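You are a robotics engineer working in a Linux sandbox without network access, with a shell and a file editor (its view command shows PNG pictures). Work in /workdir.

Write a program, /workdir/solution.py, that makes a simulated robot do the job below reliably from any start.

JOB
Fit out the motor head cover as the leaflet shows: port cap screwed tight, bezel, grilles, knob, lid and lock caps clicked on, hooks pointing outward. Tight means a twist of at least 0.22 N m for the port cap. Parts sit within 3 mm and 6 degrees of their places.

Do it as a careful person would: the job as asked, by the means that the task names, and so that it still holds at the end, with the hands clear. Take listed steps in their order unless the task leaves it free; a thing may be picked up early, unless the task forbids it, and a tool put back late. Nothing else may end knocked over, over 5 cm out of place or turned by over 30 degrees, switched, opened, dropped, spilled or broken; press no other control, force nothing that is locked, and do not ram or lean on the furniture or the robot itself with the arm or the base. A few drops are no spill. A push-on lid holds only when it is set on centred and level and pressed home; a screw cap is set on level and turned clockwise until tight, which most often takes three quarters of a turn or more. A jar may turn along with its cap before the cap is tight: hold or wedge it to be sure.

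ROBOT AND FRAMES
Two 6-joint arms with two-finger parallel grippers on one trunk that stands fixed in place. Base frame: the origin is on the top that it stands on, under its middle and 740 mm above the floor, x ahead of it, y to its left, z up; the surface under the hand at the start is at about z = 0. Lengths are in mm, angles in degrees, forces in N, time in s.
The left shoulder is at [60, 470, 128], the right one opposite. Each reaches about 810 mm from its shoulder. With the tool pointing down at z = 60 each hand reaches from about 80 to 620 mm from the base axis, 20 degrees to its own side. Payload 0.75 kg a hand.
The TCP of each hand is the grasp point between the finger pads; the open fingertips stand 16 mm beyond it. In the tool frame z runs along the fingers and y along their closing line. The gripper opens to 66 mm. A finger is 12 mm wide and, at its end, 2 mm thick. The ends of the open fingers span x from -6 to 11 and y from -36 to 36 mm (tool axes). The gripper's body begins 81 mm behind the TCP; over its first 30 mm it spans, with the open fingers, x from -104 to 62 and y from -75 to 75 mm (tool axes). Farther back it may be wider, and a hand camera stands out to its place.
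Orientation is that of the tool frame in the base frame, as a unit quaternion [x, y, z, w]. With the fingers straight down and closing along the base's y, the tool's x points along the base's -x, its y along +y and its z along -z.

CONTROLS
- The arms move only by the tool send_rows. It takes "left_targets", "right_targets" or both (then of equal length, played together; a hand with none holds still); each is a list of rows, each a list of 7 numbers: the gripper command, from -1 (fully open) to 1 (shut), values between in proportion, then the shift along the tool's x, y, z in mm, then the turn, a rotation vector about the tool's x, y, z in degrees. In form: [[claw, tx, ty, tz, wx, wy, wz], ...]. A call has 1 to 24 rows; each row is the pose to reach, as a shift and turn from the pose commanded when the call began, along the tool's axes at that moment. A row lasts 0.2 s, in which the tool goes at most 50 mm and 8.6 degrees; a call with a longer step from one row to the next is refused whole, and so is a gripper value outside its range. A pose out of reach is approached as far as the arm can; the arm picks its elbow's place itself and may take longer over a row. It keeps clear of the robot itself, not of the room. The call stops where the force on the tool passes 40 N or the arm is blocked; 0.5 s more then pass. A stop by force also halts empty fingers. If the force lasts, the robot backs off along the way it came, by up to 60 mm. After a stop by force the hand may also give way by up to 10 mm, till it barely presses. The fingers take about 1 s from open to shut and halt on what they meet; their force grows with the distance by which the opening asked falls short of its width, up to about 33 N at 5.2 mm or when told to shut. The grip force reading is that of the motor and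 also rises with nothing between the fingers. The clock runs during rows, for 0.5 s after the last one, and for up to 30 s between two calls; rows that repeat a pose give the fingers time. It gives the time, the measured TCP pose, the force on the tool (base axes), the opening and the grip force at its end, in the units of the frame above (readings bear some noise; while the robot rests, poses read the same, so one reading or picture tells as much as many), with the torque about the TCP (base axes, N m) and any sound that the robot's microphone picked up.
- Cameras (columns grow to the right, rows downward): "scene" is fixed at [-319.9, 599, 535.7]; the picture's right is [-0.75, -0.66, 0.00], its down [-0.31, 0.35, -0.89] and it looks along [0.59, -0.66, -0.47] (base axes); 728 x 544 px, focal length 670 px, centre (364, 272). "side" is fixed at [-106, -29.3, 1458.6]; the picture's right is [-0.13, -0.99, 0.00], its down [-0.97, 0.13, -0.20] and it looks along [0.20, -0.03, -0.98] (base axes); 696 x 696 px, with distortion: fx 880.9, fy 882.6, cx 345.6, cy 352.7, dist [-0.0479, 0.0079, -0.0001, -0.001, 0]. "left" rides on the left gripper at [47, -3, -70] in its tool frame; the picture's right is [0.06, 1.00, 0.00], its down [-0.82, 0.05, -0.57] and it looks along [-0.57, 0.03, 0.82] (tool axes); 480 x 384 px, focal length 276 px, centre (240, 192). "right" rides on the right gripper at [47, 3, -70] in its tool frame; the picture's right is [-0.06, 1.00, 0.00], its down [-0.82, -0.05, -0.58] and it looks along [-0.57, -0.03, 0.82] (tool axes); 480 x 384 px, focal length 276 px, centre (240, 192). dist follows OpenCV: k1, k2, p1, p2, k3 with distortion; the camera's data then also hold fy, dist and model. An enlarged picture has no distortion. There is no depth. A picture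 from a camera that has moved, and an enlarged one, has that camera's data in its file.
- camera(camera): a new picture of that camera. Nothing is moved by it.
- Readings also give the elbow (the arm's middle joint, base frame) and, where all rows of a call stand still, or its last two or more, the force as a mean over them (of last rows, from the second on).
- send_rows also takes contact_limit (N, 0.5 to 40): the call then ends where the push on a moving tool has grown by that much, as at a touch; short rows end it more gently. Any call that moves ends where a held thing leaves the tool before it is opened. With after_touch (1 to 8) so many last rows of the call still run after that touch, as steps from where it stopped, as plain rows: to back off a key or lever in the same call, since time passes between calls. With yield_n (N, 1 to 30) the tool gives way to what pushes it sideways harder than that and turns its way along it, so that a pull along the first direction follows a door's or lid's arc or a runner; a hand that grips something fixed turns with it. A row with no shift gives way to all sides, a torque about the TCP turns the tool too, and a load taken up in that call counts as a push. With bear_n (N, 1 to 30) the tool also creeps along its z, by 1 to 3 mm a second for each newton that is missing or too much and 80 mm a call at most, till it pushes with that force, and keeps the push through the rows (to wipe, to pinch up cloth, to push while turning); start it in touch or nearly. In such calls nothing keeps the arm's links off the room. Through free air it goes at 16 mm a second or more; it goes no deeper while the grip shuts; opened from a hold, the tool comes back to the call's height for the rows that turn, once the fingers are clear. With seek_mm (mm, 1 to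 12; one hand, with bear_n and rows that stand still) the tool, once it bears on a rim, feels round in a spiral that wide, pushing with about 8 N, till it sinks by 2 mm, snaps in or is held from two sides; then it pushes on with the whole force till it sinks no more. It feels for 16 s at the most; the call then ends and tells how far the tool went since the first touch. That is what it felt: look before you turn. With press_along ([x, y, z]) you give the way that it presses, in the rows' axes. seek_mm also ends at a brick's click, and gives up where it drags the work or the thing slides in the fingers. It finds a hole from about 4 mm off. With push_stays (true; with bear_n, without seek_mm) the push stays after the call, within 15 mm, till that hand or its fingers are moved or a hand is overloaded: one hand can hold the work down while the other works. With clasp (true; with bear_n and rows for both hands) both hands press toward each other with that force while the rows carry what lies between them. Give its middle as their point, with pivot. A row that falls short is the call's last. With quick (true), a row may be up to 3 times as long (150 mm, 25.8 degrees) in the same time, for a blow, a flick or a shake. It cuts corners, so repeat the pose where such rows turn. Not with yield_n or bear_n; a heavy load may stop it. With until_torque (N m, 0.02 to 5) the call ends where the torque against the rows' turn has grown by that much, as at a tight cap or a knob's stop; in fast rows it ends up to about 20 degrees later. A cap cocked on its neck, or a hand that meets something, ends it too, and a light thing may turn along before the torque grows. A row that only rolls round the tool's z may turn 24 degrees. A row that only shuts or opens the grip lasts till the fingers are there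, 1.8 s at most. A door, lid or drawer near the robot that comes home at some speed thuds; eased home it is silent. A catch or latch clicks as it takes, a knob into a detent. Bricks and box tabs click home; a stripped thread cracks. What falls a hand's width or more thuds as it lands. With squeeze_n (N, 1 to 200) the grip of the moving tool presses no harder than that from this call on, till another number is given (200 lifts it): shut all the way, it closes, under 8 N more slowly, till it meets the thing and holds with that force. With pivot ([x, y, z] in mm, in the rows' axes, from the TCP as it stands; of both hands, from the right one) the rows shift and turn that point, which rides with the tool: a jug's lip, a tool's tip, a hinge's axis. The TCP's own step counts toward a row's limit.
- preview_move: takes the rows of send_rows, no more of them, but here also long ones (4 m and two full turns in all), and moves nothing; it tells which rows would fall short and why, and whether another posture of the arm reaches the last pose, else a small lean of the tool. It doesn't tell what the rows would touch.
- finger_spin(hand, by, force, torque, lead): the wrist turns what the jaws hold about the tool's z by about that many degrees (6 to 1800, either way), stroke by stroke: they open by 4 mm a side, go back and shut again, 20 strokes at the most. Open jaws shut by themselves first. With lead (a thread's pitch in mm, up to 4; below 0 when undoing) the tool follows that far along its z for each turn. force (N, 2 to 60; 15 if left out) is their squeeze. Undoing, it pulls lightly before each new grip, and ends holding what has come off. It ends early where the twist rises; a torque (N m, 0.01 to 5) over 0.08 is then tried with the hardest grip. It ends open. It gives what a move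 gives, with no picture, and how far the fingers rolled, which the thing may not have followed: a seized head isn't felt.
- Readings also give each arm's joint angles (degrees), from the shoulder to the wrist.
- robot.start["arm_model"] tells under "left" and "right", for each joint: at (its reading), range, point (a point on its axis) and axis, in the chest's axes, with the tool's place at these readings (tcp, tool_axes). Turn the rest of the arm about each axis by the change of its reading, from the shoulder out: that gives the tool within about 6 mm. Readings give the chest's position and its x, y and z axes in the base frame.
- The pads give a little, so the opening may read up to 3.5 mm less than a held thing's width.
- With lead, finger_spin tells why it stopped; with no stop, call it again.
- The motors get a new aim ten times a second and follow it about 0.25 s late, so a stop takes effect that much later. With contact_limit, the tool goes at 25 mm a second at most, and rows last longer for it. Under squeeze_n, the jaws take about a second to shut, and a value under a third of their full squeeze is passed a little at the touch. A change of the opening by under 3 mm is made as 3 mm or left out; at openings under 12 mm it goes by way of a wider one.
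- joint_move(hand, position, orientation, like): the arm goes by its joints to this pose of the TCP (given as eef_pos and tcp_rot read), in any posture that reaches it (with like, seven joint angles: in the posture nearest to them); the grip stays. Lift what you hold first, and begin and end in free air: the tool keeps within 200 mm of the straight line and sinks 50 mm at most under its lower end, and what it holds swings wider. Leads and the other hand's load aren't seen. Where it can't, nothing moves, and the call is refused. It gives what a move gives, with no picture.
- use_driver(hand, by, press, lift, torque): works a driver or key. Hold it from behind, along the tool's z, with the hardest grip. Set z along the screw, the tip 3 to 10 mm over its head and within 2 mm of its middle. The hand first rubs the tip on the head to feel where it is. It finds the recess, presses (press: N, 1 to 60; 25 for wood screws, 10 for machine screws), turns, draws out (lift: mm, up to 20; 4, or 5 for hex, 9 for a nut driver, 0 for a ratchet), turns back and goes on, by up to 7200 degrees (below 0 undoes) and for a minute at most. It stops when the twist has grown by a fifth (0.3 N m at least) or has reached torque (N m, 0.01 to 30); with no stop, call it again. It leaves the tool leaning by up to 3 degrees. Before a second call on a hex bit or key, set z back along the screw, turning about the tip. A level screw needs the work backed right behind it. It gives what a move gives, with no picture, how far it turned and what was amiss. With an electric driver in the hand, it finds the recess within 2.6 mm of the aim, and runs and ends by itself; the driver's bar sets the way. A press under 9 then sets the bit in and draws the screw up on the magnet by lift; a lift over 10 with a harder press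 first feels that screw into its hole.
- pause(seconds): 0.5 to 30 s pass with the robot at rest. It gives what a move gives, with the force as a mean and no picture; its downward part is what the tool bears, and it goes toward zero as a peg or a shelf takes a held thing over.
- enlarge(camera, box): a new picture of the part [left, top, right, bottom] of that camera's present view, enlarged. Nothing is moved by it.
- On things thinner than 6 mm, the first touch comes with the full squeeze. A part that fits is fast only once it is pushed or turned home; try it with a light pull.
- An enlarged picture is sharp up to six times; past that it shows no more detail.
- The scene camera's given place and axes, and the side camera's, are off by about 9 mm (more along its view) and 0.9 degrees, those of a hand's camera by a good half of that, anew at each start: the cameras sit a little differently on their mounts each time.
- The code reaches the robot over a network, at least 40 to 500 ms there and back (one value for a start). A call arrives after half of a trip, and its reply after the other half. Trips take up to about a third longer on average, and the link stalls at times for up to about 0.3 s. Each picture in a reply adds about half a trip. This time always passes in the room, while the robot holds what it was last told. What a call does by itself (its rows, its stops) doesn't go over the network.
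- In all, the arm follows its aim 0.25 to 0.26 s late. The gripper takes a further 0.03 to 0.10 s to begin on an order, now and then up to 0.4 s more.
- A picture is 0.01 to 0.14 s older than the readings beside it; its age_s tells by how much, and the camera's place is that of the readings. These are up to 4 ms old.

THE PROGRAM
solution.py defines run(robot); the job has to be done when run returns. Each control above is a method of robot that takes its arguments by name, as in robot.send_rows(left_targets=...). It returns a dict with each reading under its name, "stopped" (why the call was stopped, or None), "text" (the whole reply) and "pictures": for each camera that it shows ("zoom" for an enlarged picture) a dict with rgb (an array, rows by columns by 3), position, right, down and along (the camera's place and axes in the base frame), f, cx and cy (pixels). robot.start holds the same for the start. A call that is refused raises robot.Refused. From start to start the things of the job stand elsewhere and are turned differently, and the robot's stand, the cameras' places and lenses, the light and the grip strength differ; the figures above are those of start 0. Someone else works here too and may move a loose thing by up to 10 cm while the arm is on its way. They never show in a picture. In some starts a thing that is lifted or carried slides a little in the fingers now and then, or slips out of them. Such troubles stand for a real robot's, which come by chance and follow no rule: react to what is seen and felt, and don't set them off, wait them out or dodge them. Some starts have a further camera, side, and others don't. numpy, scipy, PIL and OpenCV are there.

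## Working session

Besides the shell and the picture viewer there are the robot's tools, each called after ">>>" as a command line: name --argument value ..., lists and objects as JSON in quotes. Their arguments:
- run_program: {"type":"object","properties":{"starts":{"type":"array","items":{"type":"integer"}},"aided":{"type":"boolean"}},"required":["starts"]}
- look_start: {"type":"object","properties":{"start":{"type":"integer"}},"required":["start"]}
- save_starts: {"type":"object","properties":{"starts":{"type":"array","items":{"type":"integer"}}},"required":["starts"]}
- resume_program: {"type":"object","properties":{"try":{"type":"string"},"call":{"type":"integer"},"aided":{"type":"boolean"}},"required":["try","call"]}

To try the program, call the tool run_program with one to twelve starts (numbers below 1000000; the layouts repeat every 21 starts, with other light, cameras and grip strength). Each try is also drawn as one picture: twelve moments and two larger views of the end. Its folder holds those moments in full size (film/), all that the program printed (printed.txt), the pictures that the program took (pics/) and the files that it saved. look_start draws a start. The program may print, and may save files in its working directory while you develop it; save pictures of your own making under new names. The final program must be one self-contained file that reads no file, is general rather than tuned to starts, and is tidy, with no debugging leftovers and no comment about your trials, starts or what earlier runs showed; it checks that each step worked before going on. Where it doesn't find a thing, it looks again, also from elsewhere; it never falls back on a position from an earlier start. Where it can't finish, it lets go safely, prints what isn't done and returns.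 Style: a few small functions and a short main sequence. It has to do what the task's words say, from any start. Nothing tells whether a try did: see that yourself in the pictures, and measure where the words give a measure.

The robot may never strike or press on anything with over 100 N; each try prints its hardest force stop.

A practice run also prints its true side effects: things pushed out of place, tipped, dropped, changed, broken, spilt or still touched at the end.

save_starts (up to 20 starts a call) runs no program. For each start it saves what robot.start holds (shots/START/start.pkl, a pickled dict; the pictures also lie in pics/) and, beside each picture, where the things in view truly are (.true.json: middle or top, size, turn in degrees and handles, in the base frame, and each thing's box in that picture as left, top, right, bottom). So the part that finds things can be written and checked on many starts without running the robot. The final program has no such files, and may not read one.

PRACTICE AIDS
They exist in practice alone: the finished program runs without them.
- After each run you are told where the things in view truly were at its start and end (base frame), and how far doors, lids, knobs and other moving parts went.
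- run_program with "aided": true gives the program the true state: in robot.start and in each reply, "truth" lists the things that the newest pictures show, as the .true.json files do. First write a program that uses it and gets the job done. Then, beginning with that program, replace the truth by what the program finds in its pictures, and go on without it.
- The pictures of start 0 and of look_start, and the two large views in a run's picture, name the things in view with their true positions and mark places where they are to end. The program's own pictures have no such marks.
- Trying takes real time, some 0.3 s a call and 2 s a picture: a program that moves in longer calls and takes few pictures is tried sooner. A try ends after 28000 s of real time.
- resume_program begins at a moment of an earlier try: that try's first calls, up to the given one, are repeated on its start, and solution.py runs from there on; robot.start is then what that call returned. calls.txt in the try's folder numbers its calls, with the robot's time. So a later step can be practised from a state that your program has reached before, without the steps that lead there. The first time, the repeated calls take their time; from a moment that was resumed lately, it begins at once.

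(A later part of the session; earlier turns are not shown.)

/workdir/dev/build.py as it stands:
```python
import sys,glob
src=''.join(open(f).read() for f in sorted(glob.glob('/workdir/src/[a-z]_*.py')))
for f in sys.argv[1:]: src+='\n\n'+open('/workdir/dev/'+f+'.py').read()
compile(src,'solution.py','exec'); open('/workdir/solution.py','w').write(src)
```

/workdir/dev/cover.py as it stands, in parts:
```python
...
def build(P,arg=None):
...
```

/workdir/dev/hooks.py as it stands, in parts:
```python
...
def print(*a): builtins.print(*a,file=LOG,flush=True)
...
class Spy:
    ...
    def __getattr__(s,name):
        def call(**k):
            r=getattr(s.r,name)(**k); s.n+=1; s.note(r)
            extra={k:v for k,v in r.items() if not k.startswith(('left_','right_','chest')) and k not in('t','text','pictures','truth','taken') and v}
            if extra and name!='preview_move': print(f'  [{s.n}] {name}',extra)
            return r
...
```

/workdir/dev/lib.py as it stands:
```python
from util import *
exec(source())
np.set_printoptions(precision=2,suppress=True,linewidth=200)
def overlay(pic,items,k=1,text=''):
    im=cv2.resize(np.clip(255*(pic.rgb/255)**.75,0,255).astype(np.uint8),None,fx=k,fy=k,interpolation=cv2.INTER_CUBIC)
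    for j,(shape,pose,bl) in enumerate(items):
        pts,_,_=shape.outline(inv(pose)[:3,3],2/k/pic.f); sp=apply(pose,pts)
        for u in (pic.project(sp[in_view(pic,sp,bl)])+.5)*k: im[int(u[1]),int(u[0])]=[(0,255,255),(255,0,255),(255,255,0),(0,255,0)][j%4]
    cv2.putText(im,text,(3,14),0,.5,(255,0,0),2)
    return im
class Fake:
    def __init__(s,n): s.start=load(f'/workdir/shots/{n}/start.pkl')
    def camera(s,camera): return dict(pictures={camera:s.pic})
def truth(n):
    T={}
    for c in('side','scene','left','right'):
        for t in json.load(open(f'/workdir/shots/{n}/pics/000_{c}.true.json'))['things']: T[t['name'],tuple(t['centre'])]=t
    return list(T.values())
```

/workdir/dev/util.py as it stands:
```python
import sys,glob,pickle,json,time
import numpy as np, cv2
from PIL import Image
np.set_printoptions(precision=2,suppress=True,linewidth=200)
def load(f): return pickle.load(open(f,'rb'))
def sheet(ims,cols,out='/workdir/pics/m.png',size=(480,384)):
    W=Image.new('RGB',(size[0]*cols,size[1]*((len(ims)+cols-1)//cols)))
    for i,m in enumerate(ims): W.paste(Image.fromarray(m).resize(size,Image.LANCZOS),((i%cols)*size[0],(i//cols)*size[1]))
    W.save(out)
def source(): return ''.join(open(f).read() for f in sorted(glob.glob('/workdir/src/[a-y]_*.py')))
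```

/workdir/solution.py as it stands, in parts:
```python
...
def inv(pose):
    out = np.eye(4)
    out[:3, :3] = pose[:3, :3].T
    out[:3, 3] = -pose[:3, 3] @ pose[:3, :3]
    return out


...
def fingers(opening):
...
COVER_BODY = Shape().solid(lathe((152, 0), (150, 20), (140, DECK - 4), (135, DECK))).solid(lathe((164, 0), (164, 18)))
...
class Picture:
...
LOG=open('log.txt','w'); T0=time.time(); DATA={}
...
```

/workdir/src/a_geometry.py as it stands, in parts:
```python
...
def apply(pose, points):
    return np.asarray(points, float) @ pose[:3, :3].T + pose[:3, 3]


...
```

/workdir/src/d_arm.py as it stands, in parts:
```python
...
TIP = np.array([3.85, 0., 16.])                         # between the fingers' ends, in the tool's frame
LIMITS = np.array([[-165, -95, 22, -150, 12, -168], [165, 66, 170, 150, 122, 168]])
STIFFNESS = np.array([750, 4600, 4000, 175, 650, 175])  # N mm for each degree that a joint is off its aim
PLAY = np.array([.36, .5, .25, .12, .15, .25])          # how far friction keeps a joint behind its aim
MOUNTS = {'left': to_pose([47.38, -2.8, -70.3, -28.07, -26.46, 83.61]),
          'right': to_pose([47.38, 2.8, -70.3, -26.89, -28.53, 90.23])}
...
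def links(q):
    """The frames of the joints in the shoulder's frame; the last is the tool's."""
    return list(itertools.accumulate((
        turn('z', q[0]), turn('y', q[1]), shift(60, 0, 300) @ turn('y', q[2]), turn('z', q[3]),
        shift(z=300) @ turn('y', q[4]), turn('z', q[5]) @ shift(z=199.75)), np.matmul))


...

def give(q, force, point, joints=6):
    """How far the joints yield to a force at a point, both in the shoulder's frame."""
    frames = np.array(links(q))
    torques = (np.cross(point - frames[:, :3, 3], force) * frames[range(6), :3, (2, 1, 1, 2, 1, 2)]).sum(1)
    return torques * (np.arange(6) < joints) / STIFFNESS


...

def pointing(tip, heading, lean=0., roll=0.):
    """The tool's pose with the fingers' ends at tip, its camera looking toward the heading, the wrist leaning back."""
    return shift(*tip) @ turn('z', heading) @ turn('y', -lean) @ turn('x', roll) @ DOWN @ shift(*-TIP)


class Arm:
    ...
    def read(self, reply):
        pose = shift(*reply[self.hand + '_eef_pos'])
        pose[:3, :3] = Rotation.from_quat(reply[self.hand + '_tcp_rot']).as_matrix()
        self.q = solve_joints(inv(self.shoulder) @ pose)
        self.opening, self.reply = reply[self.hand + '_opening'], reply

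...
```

```bash
cd /workdir && cat runs/010_start11/log.txt; head -30 runs/010_start8/log.txt; tail -2 runs/010_start8/calls.txt | cut -c1-600
```

```text
  [2] send_rows {"left joints allow a turn about the tool's z of": [170.0, -170.0]}
  [3] send_rows {"left joints allow a turn about the tool's z of": [170.0, -170.0]}
  [5] send_rows {"left joints allow a turn about the tool's z of": [170.0, -170.0]}
  [7] send_rows {"left joints allow a turn about the tool's z of": [170.0, -170.0]}
  [10] send_rows {"right joints allow a turn about the tool's z of": [170.0, -170.0]}
  [11] send_rows {"right joints allow a turn about the tool's z of": [170.0, -170.0]}
  [13] send_rows {"right joints allow a turn about the tool's z of": [170.0, -170.0]}
  [15] send_rows {"right joints allow a turn about the tool's z of": [170.0, -170.0]}
  [17] send_rows {"left joints allow a turn about the tool's z of": [170.0, -170.0]}
  [19] send_rows {"left joints allow a turn about the tool's z of": [160.0, -180.0]}
  [20] cover 0.60 n=500 [-3.46 -0.73  2.73  0.36  0.49 -0.19]
  [21] send_rows {"left joints allow a turn about the tool's z of": [130.0, -220.0]}
  [22] cover 0.53 n=500 [-0.01  0.25 -1.16 -0.06  0.27 -0.05]
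  [23] send_rows {"left joints allow a turn about the tool's z of": [230.0, -110.0]}
  [24] cover 0.65 n=500 [ 0.65 -0.02 -0.46  0.24 -0.11  0.26]
  [25] send_rows {"left joints allow a turn about the tool's z of": [110.0, -230.0]}
  [26] cover 0.70 n=500 [-0.38 -0.39 -0.26 -0.17  0.13  0.04]
  [27] send_rows {"left joints allow a turn about the tool's z of": [130.0, -210.0]}
  [28] cover 0.60 n=500 [ 0.    0.4  -0.53 -0.    0.11 -0.18]
  [29] send_rows {"left joints allow a turn about the tool's z of": [210.0, -130.0]}
  [30] cover 0.67 n=500 [-0.6   0.08 -0.36  0.07 -0.1   0.15]
  [31] send_rows {"left joints allow a turn about the tool's z of": [120.0, -220.0]}
  [32] cover 0.55 n=500 [ 0.    0.42 -0.06  0.04  0.06  0.01]
  [33] send_rows {"left joints allow a turn about the tool's z of": [160.0, -180.0]}
  [34] cover 0.58 n=500 [ 0.16  0.12 -0.44 -0.06 -0.   -0.03]
left [-224.87  568.81  127.92    0.04   -0.02   -0.72] [ 0.    0.25 -0.16  2.6   2.01 -2.24] [-0.52 -1.32 -2.06 -0.72  0.44  0.18] 29.88206434249878
  [35] send_rows {"left joints allow a turn about the tool's z of": [130.0, -210.0]}
  [36] send_rows {"left joints allow a turn about the tool's z of": [130.0, -210.0]}
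settle [-2.07 -1.62  4.79] [ 0.04  0.21  0.01  0.31 -0.01 -0.04]
  [37] cover 0.57 n=496 [ 0.33 -0.15  0.55  0.15  0.02 -0.07]
  [38] send_rows {"left joints allow a turn about the tool's z of": [140.0, -200.0]}
  [39] send_rows {"left joints allow a turn about the tool's z of": [140.0, -200.0]}
settle [1.19 1.39 2.22] [-0.05  0.35 -0.02  0.3  -0.08 -0.14]
  [40] cover 0.56 n=500 [-0.01 -0.63 -0.03 -0.03  0.02  0.03]
  [41] send_rows {"left joints allow a turn about the tool's z of": [140.0, -200.0]}
  [42] send_rows {"left joints allow a turn about the tool's z of": [140.0, -200.0]}
settle [ 0.41 -1.32  0.81] [-0.09  0.3   0.06  0.52  0.05 -0.12]
  [43] cover 0.68 n=415 [ 0.11 -0.   -0.07  0.06  0.03 -0.08]
  [44] send_rows {"left joints allow a turn about the tool's z of": [150.0, -190.0]}
  [45] send_rows {"left joints allow a turn about the tool's z of": [150.0, -190.0]}
settle [-0.64 -0.16 -5.72] [-0.04 -0.04  0.15  0.48 -0.04 -0.12]
  [46] cover 0.60 n=500 [ 0.05 -0.26 -0.08 -0.05 -0.01  0.03]
  [47] send_rows {"left joints allow a turn about the tool's z of": [140.0, -200.0]}
  [48] send_rows {"left joints allow a turn about the tool's z of": [140.0, -200.0]}
settle [-0.34 -0.72 -3.81] [-0.01 -0.18  0.03  0.48  0.18  0.05]
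  [49] cover 0.60 n=500 [-0.09 -0.36  0.26  0.06  0.03 -0.05]
  [50] send_rows {"left joints allow a turn about the tool's z of": [140.0, -200.0]}
  [51] send_rows {"left joints allow a turn about the tool's z of": [140.0, -200.0]}
settle [ 0.41  0.48 -2.32] [-0.05 -0.31  0.04  0.5   0.13  0.01]
  [52] cover 0.55 n=500 [-0.25 -0.31  0.2   0.08  0.01 -0.05]
  [53] send_rows {"left joints allow a turn about the tool's z of": [150.0, -190.0]}
  [54] send_rows {"left joints allow a turn about the tool's z of": [150.0, -190.0]}
settle [0.63 0.67 4.48] [-0.05 -0.04 -0.01  0.39  0.11 -0.09]
  [55] cover 0.63 n=500 [ 0.26  0.2   0.3   0.12 -0.01 -0.02]
  [56] send_rows {"left joints allow a turn about the tool's z of": [140.0, -200.0]}
  [57] send_rows {"left joints allow a turn about the tool's z of": [140.0, -200.0]}
settle [0.49 1.61 1.02] [-0.08  0.11 -0.18  0.33  0.08 -0.1 ]
  [58] cover 0.67 n=500 [-0.01 -0.24  0.47  0.07  0.03  0.  ]
  [59] send_rows {"left joints allow a turn about the tool's z of": [190.0, -150.0]}
  [61] send_rows {"left joints allow a turn about the tool's z of": [130.0, -210.0]}
  [63] send_rows {"left joints allow a turn about the tool's z of": [170.0, -170.0]}
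  [64] send_rows {"left joints allow a turn about the tool's z of": [170.0, -170.0]}
  [66] send_rows {"left joints allow a turn about the tool's z of": [170.0, -170.0]}
  [67] send_rows {"left joints allow a turn about the tool's z of": [170.0, -170.0]}
  [69] send_rows {"left joints allow a turn about the tool's z of": [170.0, -170.0]}
  [70] send_rows {"left joints allow a turn about the tool's z of": [170.0, -170.0]}
  [72] send_rows {"left joints allow a turn about the tool's z of": [170.0, -170.0]}
  [73] send_rows {"left joints allow a turn about the tool's z of": [170.0, -170.0]}
  [75] send_rows {"left joints allow a turn about the tool's z of": [170.0, -170.0]}
  [76] send_rows {"left joints allow a turn about the tool's z of": [170.0, -170.0]}
  [78] send_rows {"left joints allow a turn about the tool's z of": [170.0, -170.0]}
  [79] send_rows {"left joints allow a turn about the tool's z of": [170.0, -180.0]}
  [81] send_rows {"left joints allow a turn about the tool's z of": [170.0, -170.0]}
  [82] send_rows {"left joints allow a turn about the tool's z of": [170.0, -170.0]}
  [83] send_rows {"left joints allow a turn about the tool's z of": [170.0, -170.0]}
  [84] send_rows {"left joints allow a turn about the tool's z of": [170.0, -170.0]}
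press 0 0 2 [-0.23 -1.28  4.19] [-0.03 -0.4  -0.14 -0.11  0.03  0.05] [1.3, -1.8, 1.6] [0.03, 0.01, 0.01]
  [85] send_rows {"left joints allow a turn about the tool's z of": [170.0, -170.0]}
press 0 0 5 [-0.11  0.09  2.05] [-0.02 -0.37  0.23  0.02 -0.15  0.04] [0.5, -1.6, 1.8] [0.0, 0.02, -0.05]
   seen tip [-0.42  0.52  2.54] 0.57 259
  [87] send_rows {"left joints allow a turn about the tool's z of": [170.0, -170.0]}
press 0 0 10 [0.61 0.98 0.26] [-0.07 -0.19  0.29  0.43 -0.14 -0.12] [-1.0, 2.7, 4.6] [-0.12, -0.05, -0.05]
  [88] send_rows {"left joints allow a turn about the tool's z of": [170.0, -170.0]}
press 0 0 15 [0.62 0.9  0.2 ] [-0.19 -0.16  0.24  0.69 -0.1  -0.15] [-1.0, 2.6, 11.9] [-0.09, 0.01, -0.02]
  [89] send_rows {"left joints allow a turn about the tool's z of": [170.0, -170.0]}
press 0 0 20 [0.55 0.92 0.13] [-0.23 -0.12  0.18  0.8  -0.03 -0.23] [0.7, -3.5, 17.7] [0.09, 0.05, -0.01]
  [90] send_rows {"left joints allow a turn about the tool's z of": [170.0, -170.0]}
press 0 0 25 [0.52 0.92 0.04] [-0.31 -0.14  0.24  0.96 -0.1  -0.25] [0.6, -4.1, 22.2] [0.09, 0.03, 0.01]
   seen tip [0.32 1.42 0.89] 0.57 250
  [92] send_rows {"left joints allow a turn about the tool's z of": [170.0, -170.0]}
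press 0 0 10 [0.55 0.92 0.23] [-0.23 -0.12  0.17  0.8  -0.01 -0.23] [-0.4, 3.1, 5.7] [-0.02, -0.15, 0.03]
  [93] send_rows {"left joints allow a turn about the tool's z of": [170.0, -170.0]}
press 0 0 0 [0.08 0.68 0.42] [-0.   -0.13  0.15  0.1   0.   -0.22] [-1.5, 3.2, -1.1] [0.03, -0.01, -0.02]
  [94] send_rows {"left joints allow a turn about the tool's z of": [170.0, -170.0]}
  [95] send_rows {"left joints allow a turn about the tool's z of": [170.0, -170.0]}
  [96] send_rows {"left joints allow a turn about the tool's z of": [170.0, -170.0]}
  [97] send_rows {"left joints allow a turn about the tool's z of": [170.0, -170.0]}
  [98] send_rows {"left joints allow a turn about the tool's z of": [170.0, -170.0]}
press 25 0 2 [ 0.92 -1.79  3.79] [ 0.01 -0.26 -0.21  0.05 -0.13  0.06] [-0.2, -0.3, 0.5] [0.0, 0.01, 0.01]
  [99] send_rows {"left joints allow a turn about the tool's z of": [170.0, -170.0]}
press 25 0 5 [ 0.59 -0.09  2.93] [-0.01 -0.26 -0.2   0.25  0.35 -0.07] [0.3, -0.5, 4.9] [0.06, 0.02, -0.02]
   seen tip [0.82 0.44 2.92] 0.61 284
  [101] send_rows {"left joints allow a turn about the tool's z of": [170.0, -170.0]}
press 25 0 10 [0.36 0.14 2.85] [-0.08 -0.28 -0.17  0.47  0.4  -0.29] [1.3, -4.6, 7.8] [-0.01, -0.01, 0.01]
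  [102] send_rows {"left joints allow a turn about the tool's z of": [170.0, -170.0]}
press 25 0 15 [0.2  0.08 2.73] [-0.02 -0.22 -0.27  0.16  0.54  0.4 ] [2.9, -7.7, 11.8] [-0.09, -0.06, 0.05]
  [103] send_rows {"left joints allow a turn about the tool's z of": [170.0, -170.0]}
press 25 0 20 [-0.14  0.81  2.66] [-0.06 -0.21 -0.38  0.29  0.96  0.36] [2.1, -6.5, 16.3] [-0.11, -0.1, -0.03]
  [104] send_rows {"left joints allow a turn about the tool's z of": [170.0, -170.0]}
press 25 0 25 [-0.66  1.21  2.42] [-0.26 -0.2  -0.4   0.89  1.16 -0.15] [3.1, -7.0, 19.4] [-0.4, -0.2, -0.01]
   seen tip [0.58 0.77 2.81] 0.61 276
  [106] send_rows {"left joints allow a turn about the tool's z of": [170.0, -170.0]}
press 25 0 10 [-0.38  1.38  2.69] [-0.12 -0.24 -0.38  0.53  1.16 -0.2 ] [1.4, -1.5, 11.2] [0.12, 0.01, -0.05]
  [107] send_rows {"left joints allow a turn about the tool's z of": [170.0, -170.0]}
press 25 0 0 [ 0.55 -1.02  3.7 ] [-0.01 -0.33 -0.15  0.1   0.04  0.1 ] [-0.5, 2.1, -0.6] [-0.04, -0.02, 0.02]
  [108] send_rows {"left joints allow a turn about the tool's z of": [170.0, -170.0]}
  [109] send_rows {"left joints allow a turn about the tool's z of": [230.0, -110.0]}
  [110] send_rows {"left joints allow a turn about the tool's z of": [230.0, -110.0]}
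  [111] send_rows {"left joints allow a turn about the tool's z of": [240.0, -110.0]}
  [112] send_rows {"left joints allow a turn about the tool's z of": [240.0, -110.0]}
press 20 50 2 [-0.88 -1.34  4.08] [-0.12 -0.39 -0.14 -0.08  0.08 -0.1 ] [-0.6, -1.1, 1.3] [0.08, 0.01, 0.08]
  [113] send_rows {"left joints allow a turn about the tool's z of": [240.0, -110.0]}
press 20 50 5 [-2.45  0.06  2.27] [-0.17 -0.37  0.09 -0.33  0.19 -0.18] [0.1, -0.9, 5.4] [0.1, 0.0, 0.0]
   seen tip [-2.1  -0.44  2.96] 0.50 232
  [115] send_rows {"left joints allow a turn about the tool's z of": [240.0, -110.0]}
press 20 50 10 [-2.59  0.19  2.1 ] [ 0.19 -0.38 -0.04 -1.4   0.24  0.01] [-0.1, -1.6, 9.8] [0.14, -0.03, 0.04]
  [116] send_rows {"left joints allow a turn about the tool's z of": [240.0, -110.0]}
press 20 50 15 [-2.56  0.12  1.98] [ 0.49 -0.28 -0.33 -2.27  0.46 -0.19] [2.8, -2.4, 14.6] [0.07, -0.13, -0.06]
  [117] send_rows {"left joints allow a turn about the tool's z of": [240.0, -110.0]}
press 20 50 20 [-2.53  0.31  1.74] [ 0.79 -0.33 -0.31 -3.09  0.35  0.01] [5.2, -4.6, 16.2] [-0.01, -0.2, -0.02]
  [118] send_rows {"left joints allow a turn about the tool's z of": [240.0, -110.0]}
press 20 50 25 [-2.55  0.27  1.57] [ 1.15 -0.39 -0.31 -4.05  0.19  0.11] [6.9, -5.6, 22.4] [0.01, -0.17, -0.02]
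   seen tip [-2.06  0.02  2.76] 0.51 228
  [120] send_rows {"left joints allow a turn about the tool's z of": [240.0, -110.0]}
press 20 50 10 [-2.55  0.46  1.94] [ 0.37 -0.27 -0.3  -1.94  0.56 -0.1 ] [1.9, -3.1, 9.0] [0.1, 0.06, 0.11]
  [121] send_rows {"left joints allow a turn about the tool's z of": [240.0, -110.0]}
press 20 50 0 [-0.39 -0.86  3.03] [-0.16 -0.36  0.07  0.28 -0.1  -0.38] [0.3, -0.1, -0.6] [0.05, 0.04, 0.07]
  [122] send_rows {"left joints allow a turn about the tool's z of": [230.0, -110.0]}
  [123] send_rows {"left joints allow a turn about the tool's z of": [170.0, -170.0]}
  [124] send_rows {"right joints allow a turn about the tool's z of": [170.0, -170.0]}
  [126] send_rows {"right joints allow a turn about the tool's z of": [140.0, -200.0]}
  [127] cover 0.69 n=500 [ 0.56 -0.96 -0.03 -0.87  1.16  0.  ]
  [128] send_rows {"right joints allow a turn about the tool's z of": [270.0, -70.0]}
  [129] cover 0.63 n=462 [ 2.05  0.62 -0.37  0.24  0.33 -0.05]
  [130] send_rows {"right joints allow a turn about the tool's z of": [200.0, -140.0]}
  [131] cover 0.78 n=500 [ 0.1   0.75  0.33 -0.04 -0.08  0.09]
  [132] send_rows {"right joints allow a turn about the tool's z of": [90.0, -260.0]}
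  [133] cover 0.65 n=500 [ 0.42 -0.07 -0.35 -0.08  0.2  -0.02]
  [134] send_rows {"right joints allow a turn about the tool's z of": [230.0, -110.0]}
  [135] cover 0.73 n=500 [ 0.55 -0.64  0.29  0.02  0.06 -0.06]
  [136] send_rows {"right joints allow a turn about the tool's z of": [260.0, -80.0]}
  [137] cover 0.64 n=500 [-0.18 -0.03  0.12  0.06  0.08 -0.02]
  [138] send_rows {"right joints allow a turn about the tool's z of": [170.0, -170.0]}
  [139] cover 0.47 n=500 [-0.23  0.43  0.12  0.05  0.17 -0.01]
  [140] send_rows {"right joints allow a turn about the tool's z of": [110.0, -230.0]}
  [141] cover 0.71 n=500 [-0.21 -0.27 -0.4  -0.18 -0.2   0.03]
right [-225.03 -370.94  127.19    0.11   -0.07   -0.63] [ 0.   -0.07  0.18  0.93  1.74  5.25] [ 0.51 -0.17 -1.56 -0.37 -0.56 -0.09] 142.7157702445984
  [142] send_rows {"right joints allow a turn about the tool's z of": [210.0, -130.0]}
  [143] send_rows {"right joints allow a turn about the tool's z of": [220.0, -130.0]}
settle [-0.21  1.23 -0.33] [-0.04 -0.07  0.08 -0.04  0.02 -0.04]
  [144] cover 0.64 n=500 [ 0.37  0.22 -0.06  0.02  0.12  0.09]
  [145] send_rows {"right joints allow a turn about the tool's z of": [220.0, -120.0]}
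  [146] send_rows {"right joints allow a turn about the tool's z of": [220.0, -120.0]}
settle [-1.66 -0.21  2.39] [-0.03  0.11 -0.04 -0.3  -0.03 -0.05]
  [147] cover 0.71 n=289 [-0.18 -0.4   0.19  0.32 -0.1   0.07]
  [148] send_rows {"right joints allow a turn about the tool's z of": [200.0, -140.0]}
  [149] send_rows {"right joints allow a turn about the tool's z of": [200.0, -140.0]}
settle [ 1.72 -1.32  1.99] [ 0.07  0.27 -0.12 -0.24  0.    0.16]
  [150] cover 0.74 n=425 [ 0.27 -0.3   0.49  0.11 -0.01 -0.04]
  [151] send_rows {"right joints allow a turn about the tool's z of": [230.0, -120.0]}
  [152] send_rows {"right joints allow a turn about the tool's z of": [230.0, -120.0]}
settle [ 1.01  1.41 -1.68] [ 0.06  0.01  0.07 -0.28 -0.03  0.06]
  [153] cover 0.68 n=500 [ 0.16 -0.02  0.24 -0.08 -0.   -0.01]
  [154] send_rows {"right joints allow a turn about the tool's z of": [220.0, -120.0]}
  [155] send_rows {"right joints allow a turn about the tool's z of": [220.0, -120.0]}
settle [-1.76  0.97  0.16] [ 0.01  0.06 -0.   -0.44  0.    0.13]
  [156] cover 0.65 n=334 [ 0.13  0.37 -0.14  0.1   0.12  0.03]
  [157] send_rows {"right joints allow a turn about the tool's z of": [220.0, -130.0]}
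  [158] send_rows {"right joints allow a turn about the tool's z of": [220.0, -130.0]}
settle [-0.43  0.25  0.1 ] [-0.03  0.02  0.06 -0.44 -0.09  0.07]
  [159] cover 0.64 n=500 [-0.25 -0.34  0.1  -0.11  0.11 -0.03]
  [160] send_rows {"right joints allow a turn about the tool's z of": [240.0, -100.0]}
  [161] send_rows {"right joints allow a turn about the tool's z of": [240.0, -100.0]}
settle [-0.97  0.14 -2.03] [ 0.   -0.03 -0.14 -0.8   0.07  0.19]
  [162] cover 0.64 n=500 [ 0.12  0.14  0.1  -0.14  0.08 -0.01]
  [163] send_rows {"right joints allow a turn about the tool's z of": [220.0, -130.0]}
  [164] send_rows {"right joints allow a turn about the tool's z of": [220.0, -130.0]}
settle [ 0.61 -1.39  1.05] [-0.02  0.09 -0.2  -0.54  0.04  0.14]
  [165] cover 0.67 n=451 [-0.1  -0.09  0.32 -0.08 -0.01  0.04]
  [166] send_rows {"right joints allow a turn about the tool's z of": [170.0, -170.0]}
  [168] send_rows {"right joints allow a turn about the tool's z of": [250.0, -100.0]}
  [170] send_rows {"right joints allow a turn about the tool's z of": [130.0, -210.0]}
  [172] send_rows {"right joints allow a turn about the tool's z of": [180.0, -170.0]}
  [173] send_rows {"right joints allow a turn about the tool's z of": [180.0, -170.0]}
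  [175] send_rows {"right joints allow a turn about the tool's z of": [180.0, -170.0]}
  [176] send_rows {"right joints allow a turn about the tool's z of": [180.0, -170.0]}
  [178] send_rows {"right joints allow a turn about the tool's z of": [180.0, -170.0]}
  [179] send_rows {"right joints allow a turn about the tool's z of": [180.0, -170.0]}
  [181] send_rows {"right joints allow a turn about the tool's z of": [180.0, -170.0]}
  [182] send_rows {"right joints allow a turn about the tool's z of": [180.0, -170.0]}
  [184] send_rows {"right joints allow a turn about the tool's z of": [180.0, -170.0]}
  [185] send_rows {"right joints allow a turn about the tool's z of": [180.0, -170.0]}
  [187] send_rows {"right joints allow a turn about the tool's z of": [180.0, -170.0]}
  [188] send_rows {"right joints allow a turn about the tool's z of": [180.0, -170.0]}
  [190] send_rows {"right joints allow a turn about the tool's z of": [180.0, -170.0]}
  [191] send_rows {"right joints allow a turn about the tool's z of": [180.0, -170.0]}
  [192] send_rows {"right joints allow a turn about the tool's z of": [180.0, -170.0]}
  [193] send_rows {"right joints allow a turn about the tool's z of": [180.0, -170.0]}
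press 0 0 2 [0.22 0.68 1.6 ] [-0.02 -0.12 -0.2   0.1   0.2  -0.33] [0.2, 0.3, 0.7] [0.11, 0.01, -0.01]
  [194] send_rows {"right joints allow a turn about the tool's z of": [180.0, -170.0]}
press 0 0 5 [0.15 0.29 0.48] [-0.01 -0.14  0.06  0.04 -0.15 -0.29] [1.5, 1.9, 3.2] [-0.06, 0.09, 0.02]
   seen tip [-0.51 -0.18  1.15] 0.63 343
  [196] send_rows {"right joints allow a turn about the tool's z of": [180.0, -170.0]}
press 0 0 10 [-0.19  0.18  0.  ] [-0.01 -0.07  0.09  0.09 -0.13 -0.05] [3.0, 2.4, 7.4] [-0.09, 0.11, 0.09]
  [197] send_rows {"right joints allow a turn about the tool's z of": [180.0, -170.0]}
press 0 0 15 [-0.26  0.19 -0.02] [ 0.04 -0.14  0.18  0.03 -0.26  0.12] [1.4, 1.8, 12.9] [-0.23, 0.06, -0.01]
  [198] send_rows {"right joints allow a turn about the tool's z of": [180.0, -170.0]}
press 0 0 20 [-0.61  0.32 -0.1 ] [-0.   -0.11  0.16  0.22 -0.22 -0.01] [2.8, 2.2, 14.6] [-0.05, 0.04, -0.03]
  [199] send_rows {"right joints allow a turn about the tool's z of": [180.0, -170.0]}
press 0 0 25 [-0.61  0.32 -0.1 ] [-0.   -0.11  0.16  0.22 -0.22 -0.01] [1.9, 3.3, 19.0] [-0.14, 0.11, -0.05]
   seen tip [-0.81 -0.27  0.76] 0.64 337
  [201] send_rows {"right joints allow a turn about the tool's z of": [180.0, -170.0]}
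press 0 0 10 [-0.55  0.19 -0.02] [ 0.08 -0.17  0.21  0.03 -0.27  0.17] [1.7, 1.6, 8.6] [-0.1, 0.1, 0.04]
  [202] send_rows {"right joints allow a turn about the tool's z of": [180.0, -170.0]}
press 0 0 0 [-0.56 -0.01  0.08] [ 0.06 -0.2   0.24  0.03 -0.26  0.15] [1.6, 1.4, -1.2] [0.11, -0.05, 0.03]
  [203] send_rows {"right joints allow a turn about the tool's z of": [180.0, -170.0]}
  [204] send_rows {"right joints allow a turn about the tool's z of": [180.0, -170.0]}
  [205] send_rows {"right joints allow a turn about the tool's z of": [180.0, -170.0]}
  [206] send_rows {"right joints allow a turn about the tool's z of": [180.0, -170.0]}
  [207] send_rows {"right joints allow a turn about the tool's z of": [180.0, -170.0]}
press 25 0 2 [0.88 0.69 2.45] [-0.11 -0.31 -0.15  0.18  0.08 -0.12] [0.7, 1.8, 3.1] [0.03, -0.03, -0.04]
  [208] send_rows {"right joints allow a turn about the tool's z of": [180.0, -170.0]}
press 25 0 5 [0.78 0.74 2.44] [ 0.03 -0.33 -0.09 -0.23 -0.01  0.18] [2.5, 2.3, 4.6] [0.04, 0.01, 0.05]
   seen tip [0.35 0.47 2.88] 0.69 256
  [210] send_rows {"right joints allow a turn about the tool's z of": [180.0, -170.0]}
press 25 0 10 [0.65 0.84 2.45] [-0.14 -0.33 -0.11  0.44  0.01 -0.36] [3.0, 5.0, 8.2] [0.07, -0.03, -0.06]
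  [211] send_rows {"right joints allow a turn about the tool's z of": [180.0, -170.0]}
press 25 0 15 [0.15 0.63 2.47] [-0.17 -0.33 -0.18  0.68  0.29 -0.58] [2.1, 3.9, 11.5] [0.25, -0.2, 0.0]
  [212] send_rows {"right joints allow a turn about the tool's z of": [180.0, -170.0]}
press 25 0 20 [-0.36  0.16  2.38] [-0.17 -0.28 -0.34  0.73  0.78 -0.56] [3.5, 7.3, 14.4] [0.32, -0.15, -0.04]
  [213] send_rows {"right joints allow a turn about the tool's z of": [180.0, -170.0]}
press 25 0 25 [-1.07 -0.26  2.09] [ 0.   -0.25 -0.42  0.38  1.13 -0.22] [5.4, 7.8, 18.5] [0.39, -0.18, -0.04]
   seen tip [0.2  0.3  2.72] 0.69 251
  [215] send_rows {"right joints allow a turn about the tool's z of": [180.0, -170.0]}
press 25 0 10 [-0.59 -0.8   2.17] [-0.   -0.32 -0.35  0.01  1.07  0.17] [0.7, 0.9, 11.9] [-0.11, 0.04, -0.02]
  [216] send_rows {"right joints allow a turn about the tool's z of": [180.0, -170.0]}
press 25 0 0 [2.06 1.27 3.91] [ 0.05 -0.51 -0.11 -0.7  -0.26  0.61] [1.8, 0.9, 1.7] [-0.12, 0.08, 0.02]
  [217] send_rows {"right joints allow a turn about the tool's z of": [180.0, -170.0]}
  [218] send_rows {"right joints allow a turn about the tool's z of": [100.0, -240.0]}
  [219] send_rows {"right joints allow a turn about the tool's z of": [100.0, -240.0]}
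  [220] send_rows {"right joints allow a turn about the tool's z of": [100.0, -240.0]}
  [221] send_rows {"right joints allow a turn about the tool's z of": [100.0, -240.0]}
press 20 50 2 [ 2.05 -0.16  2.17] [-0.13 -0.33  0.03 -0.51 -0.08  0.26] [2.5, 0.2, 2.2] [0.11, -0.09, 0.03]
  [222] send_rows {"right joints allow a turn about the tool's z of": [100.0, -240.0]}
press 20 50 5 [ 1.23 -0.52  1.96] [-0.27 -0.3  -0.1   0.13  0.17  0.23] [2.6, -0.3, 3.5] [0.06, -0.12, 0.07]
   seen tip [1.72 0.58 3.05] 0.47 199
  [224] send_rows {"right joints allow a turn about the tool's z of": [100.0, -240.0]}
press 20 50 10 [ 1.09 -0.42  1.72] [-0.67 -0.38 -0.09  0.95 -0.08  0.17] [4.0, 1.5, 12.8] [-0.11, -0.1, 0.02]
  [225] send_rows {"right joints allow a turn about the tool's z of": [100.0, -240.0]}
press 20 50 15 [ 1.01 -0.41  1.59] [-1.13 -0.45 -0.13  1.9  -0.25  0.15] [5.6, -0.8, 14.9] [0.08, -0.17, 0.09]
  [226] send_rows {"right joints allow a turn about the tool's z of": [100.0, -240.0]}
press 20 50 20 [ 0.66 -0.46  1.48] [-1.54 -0.39 -0.35  2.96 -0.08  0.18] [8.5, 0.9, 21.2] [0.0, -0.24, 0.03]
  [227] send_rows {"right joints allow a turn about the tool's z of": [100.0, -240.0]}
press 20 50 25 [ 0.   -0.44  1.47] [-1.69 -0.45 -0.37  3.5  -0.07  0.37] [9.6, -0.4, 25.7] [0.09, -0.26, 0.16]
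   seen tip [1.7  0.26 2.82] 0.51 199
  [229] send_rows {"right joints allow a turn about the tool's z of": [100.0, -240.0]}
press 20 50 10 [ 0.12 -0.67  1.73] [-0.83 -0.33 -0.3   1.74  0.3   0.22] [2.9, 1.7, 11.7] [-0.05, 0.07, -0.04]
  [230] send_rows {"right joints allow a turn about the tool's z of": [100.0, -240.0]}
press 20 50 0 [ 3.18 -0.99  2.97] [-0.45 -0.27 -0.3  -0.14  0.41  0.04] [-0.2, -1.5, 1.3] [-0.06, 0.08, -0.1]
  [231] send_rows {"right joints allow a turn about the tool's z of": [110.0, -240.0]}
  [232] send_rows {"right joints allow a turn about the tool's z of": [180.0, -170.0]}
236.93524360656738
  [2] send_rows {"left joints allow a turn about the tool's z of": [170.0, -170.0]}
  [3] send_rows {"left joints allow a turn about the tool's z of": [170.0, -170.0]}
  [5] send_rows {"left joints allow a turn about the tool's z of": [170.0, -170.0]}
  [7] send_rows {"left joints allow a turn about the tool's z of": [170.0, -170.0]}
  [10] send_rows {"right joints allow a turn about the tool's z of": [170.0, -170.0]}
  [11] send_rows {"right joints allow a turn about the tool's z of": [170.0, -170.0]}
  [13] send_rows {"right joints allow a turn about the tool's z of": [170.0, -170.0]}
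  [15] send_rows {"right joints allow a turn about the tool's z of": [170.0, -170.0]}
  [17] send_rows {"left joints allow a turn about the tool's z of": [170.0, -170.0]}
  [19] send_rows {"left joints allow a turn about the tool's z of": [140.0, -210.0]}
  [20] cover 0.51 n=500 [-1.75 -0.02  0.14  0.09 -0.01 -0.04]
  [21] send_rows {"left joints allow a turn about the tool's z of": [250.0, -90.0]}
  [22] cover 0.67 n=500 [-0.13 -0.15 -1.22 -0.04  0.3   0.05]
  [23] send_rows {"left joints allow a turn about the tool's z of": [110.0, -230.0]}
  [24] cover 0.48 n=500 [ 1.03  0.45  0.13 -0.29  0.12 -0.15]
  [25] send_rows {"left joints allow a turn about the tool's z of": [130.0, -210.0]}
  [26] cover 0.53 n=500 [-0.58  0.23 -0.99 -0.02 -0.   -0.1 ]
  [27] send_rows {"left joints allow a turn about the tool's z of": [160.0, -180.0]}
  [28] cover 0.55 n=500 [ 0.08 -0.07  0.31  0.02 -0.02 -0.14]
  [29] send_rows {"left joints allow a turn about the tool's z of": [150.0, -190.0]}
  [30] cover 0.67 n=500 [-0.44 -0.67  0.01 -0.1  -0.05  0.05]
  [31] send_rows {"left joints allow a turn about the tool's z of": [120.0, -230.0]}
  [32] cover 0.50 n=500 [-0.31 -1.4  -0.25 -0.    0.05 -0.18]
  [33] send_rows {"left joints allow a turn about the tool's z of": [220.0, -120.0]}
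  [34] cover 0.53 n=451 [ 0.2   0.12 -0.34  0.1   0.08 -0.01]
left [-281.71  519.22  128.58   -0.03    0.15    0.17] [ 0.   -0.47  0.64  0.1  -0.85 -0.11] [-0.28  0.93 -2.38 -0.55  0.01  0.13] 34.75625681877136
  [35] send_rows {"left joints allow a turn about the tool's z of": [120.0, -220.0]}
  [36] send_rows {"left joints allow a turn about the tool's z of": [120.0, -220.0]}
settle [ 1.29 -2.7   4.39] [-0.07  0.01  0.28  0.39  0.05  0.02]
  [37] cover 0.58 n=464 [-0.12 -0.73 -0.19 -0.02  0.   -0.12]
77 120.4 s send_rows
78 122.4 s send_rows
```

```bash
cd /workdir/dev && sed -i "s/k.startswith(('left_','right_','chest'))/k.startswith(('left','right','chest'))/" hooks.py && cat > t2.py <<'E'
from lib import *
J=load('../runs/010_start11/jid.pkl')
def tq(q,F,p,n=6): return give(q,F,p,n)*STIFFNESS
def basis(q):
    fr=links(q); cols=[]
    for k,d in((1,[0,0,100]),(1,[100,0,0]),(2,[0,0,100]),(5,[0,0,100]),(5,[100,0,0])):
        o=fr[k][:3,3]; cols.append(tq(q,[0,0,-1],apply(fr[k],d),k+1)-tq(q,[0,0,-1],o,k+1))
    return np.array(cols).T
D=[(t,h,q-aim,basis(q),np.array([tq(q,e,apply(links(q)[-1],TIP)) for e in np.eye(3)]).T,np.array(F)) for t,h,aim,q,F,M in J]
S=[d for d in D if d[0]=='settle']
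for j in range(1,6):
    A=np.array([d[3][j] for d in S]); y=np.array([d[2][j] for d in S]); c=np.linalg.lstsq(A,y,rcond=1e-3)[0]; print(j,c*1000,(y-A@c).std().round(2),y.std().round(2))
def res(x):
    K=STIFFNESS*np.exp(x[:6]); out=[]
    for t,h,e,B,Jt,F in D:
        r=e-B@x[6:]/K
        if t=='press':
            A=np.r_[Jt/K[:,None]/(PLAY[:,None]+.1),np.eye(3)/3]; b=np.r_[r/(PLAY+.1),F/3]; out+=list(b-A@np.linalg.lstsq(A,b,rcond=None)[0])
        else: out+=list(r/.15)
    return np.r_[out,x[:6]]
s=least_squares(res,np.r_[np.zeros(6),30,5,20,5,0]); print(STIFFNESS*np.exp(s.x[:6]),s.x[6:],s.fun.std()); K=STIFFNESS*np.exp(s.x[:6])
print(np.std([d[2]-d[3]@s.x[6:]/K for d in S],0),np.mean([d[2]-d[3]@s.x[6:]/K for d in S],0))
for d in S[:14]: print(d[2],d[3]@s.x[6:]/K)
E
python3 t2.py
```

```text
1 [ 11.15  14.15 -12.95   2.33  -8.51] 0.2 0.4
2 [ 0.    0.   11.09  1.65  6.2 ] 0.19 0.21
3 [ 0.    0.    0.    3.28 -0.87] 0.13 0.14
4 [ 0.   -0.   -0.    3.53 -0.94] 0.14 0.16
5 [ 0.    0.    0.   -0.    2.93] 0.17 0.17
[2116.72 3809.68 3798.27  792.07 1426.43  437.18] [32.04 10.28 20.78  4.5  -1.03] 0.7122288220233702
[0.11 0.22 0.2  0.13 0.14 0.17] [ 0.03  0.    0.01 -0.02  0.03  0.04]
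[-0.08  0.92  0.64  0.29  0.32  0.08] [ 0.    1.26  0.6   0.21  0.15 -0.  ]
[ 0.13  0.97  0.7  -0.    0.24  0.23] [ 0.    1.33  0.58  0.09  0.08 -0.01]
[0.14 1.29 0.55 0.18 0.25 0.11] [ 0.    1.4   0.62  0.2   0.19 -0.  ]
[-0.01  1.78  0.42 -0.04  0.34  0.1 ] [ 0.    1.3   0.59  0.1   0.12 -0.01]
[-0.03  1.67  0.75  0.05 -0.17 -0.22] [ 0.    1.27  0.59  0.13  0.12 -0.  ]
[0.09 1.68 0.6  0.12 0.24 0.02] [ 0.    1.2   0.59  0.16  0.15 -0.  ]
[0.05 1.09 0.7  0.08 0.09 0.19] [ 0.    1.24  0.59  0.09  0.12 -0.  ]
[0.12 1.26 0.99 0.03 0.07 0.09] [ 0.    1.36  0.58  0.09  0.08 -0.01]
[-0.02  0.23  0.55 -0.08  0.1   0.1 ] [ 0.    0.37  0.61  0.02  0.19 -0.01]
[-0.04  0.65  0.54 -0.07  0.22  0.04] [ 0.    0.69  0.58  0.02  0.14 -0.01]
[-0.1   0.53  0.33  0.06  0.09  0.06] [ 0.    0.5   0.5   0.03 -0.03 -0.01]
[-0.04  1.29  0.32 -0.02  0.17 -0.02] [ 0.    1.11  0.57  0.03  0.08 -0.01]
[ 0.01  1.    0.5   0.14 -0.17  0.04] [ 0.    0.86  0.52  0.03 -0.03 -0.01]
[0.33 0.4  0.52 0.08 0.13 0.13] [ 0.    0.45  0.59  0.01  0.23 -0.  ]
```

```bash
cd /workdir && python3 - <<'E'
s=open('src/d_arm.py').read()
a=s.index('def give('); b=s.index('def pointing(')
s=s[:a]+'''def give(q, force, point, torque=(0, 0, 0)):
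    """How far the joints yield to their weight and to a force at a point and a torque, in the shoulder's frame."""
    frames = np.array(links(q))
    weights = np.cumsum((frames[:, :3, :3] @ WEIGHTS[:, :, None])[::-1, :, 0], 0)[::-1]
    torques = np.cross(weights, [0, 0, -1]) + np.cross(point - frames[:, :3, 3], force) + torque
    return (torques * frames[range(6), :3, (2, 1, 1, 2, 1, 2)]).sum(1) / STIFFNESS


def sag(q):
    return give(q, np.zeros(3), np.zeros(3))


'''+s[b:]
s=s.replace("STIFFNESS = np.array([750, 4600, 4000, 175, 650, 175])  #","STIFFNESS = np.array([2000, 3800, 3800, 800, 1300, 450])  #")
s=s.replace("MOUNTS = {","WEIGHTS = np.array([[0, 0, 0], [1030, 0, 3200], [0, 0, 2080], [0, 0, 0], [0, 0, 0], [-100, 0, 450]])  # N mm, link by link\nMOUNTS = {")
open('src/d_arm.py','w').write(s)
E
cat >> dev/lib.py <<'E'
def pic(run,n):
    d=load(n if isinstance(n,str) else f'/workdir/runs/{run}/p{n:04d}.pkl'); D=dict(d['data']); D['rgb']=cv2.imdecode(D['rgb'],1); p=Picture(D); p.raw=D['rgb']
    p.__dict__.update({k:v for k,v in d.items() if k!='data'}); p.fingers=(fingers(p.opening),inv(p.mount),1.); p.n=int(n[-8:-4]) if isinstance(n,str) else n; p.run=run; return p
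def pics(run,tag=None):
    return [pic(run,f) for f in sorted(glob.glob(f'/workdir/runs/{run}/p0*.pkl')+glob.glob(f'/workdir/runs/{run}/p1*.pkl')) if tag is None or load(f)['tag']==tag]
E
cd dev; python3 -c "
from lib import *
P=pics('010_start11','leaf')+pics('010_start8','leaf')[:2]; Q=pics('010_start11','pole'); P+=[Q[0],Q[1],Q[6],Q[8]]
print([p.n for p in P])
sheet([overlay(p,[(COVER_BODY,inv(p.pose),[p.fingers])],1,str(p.n)) for p in P],4)"
```

```text
[60, 62, 167, 169, 171, 60, 62, 65, 68, 174, 180]
```

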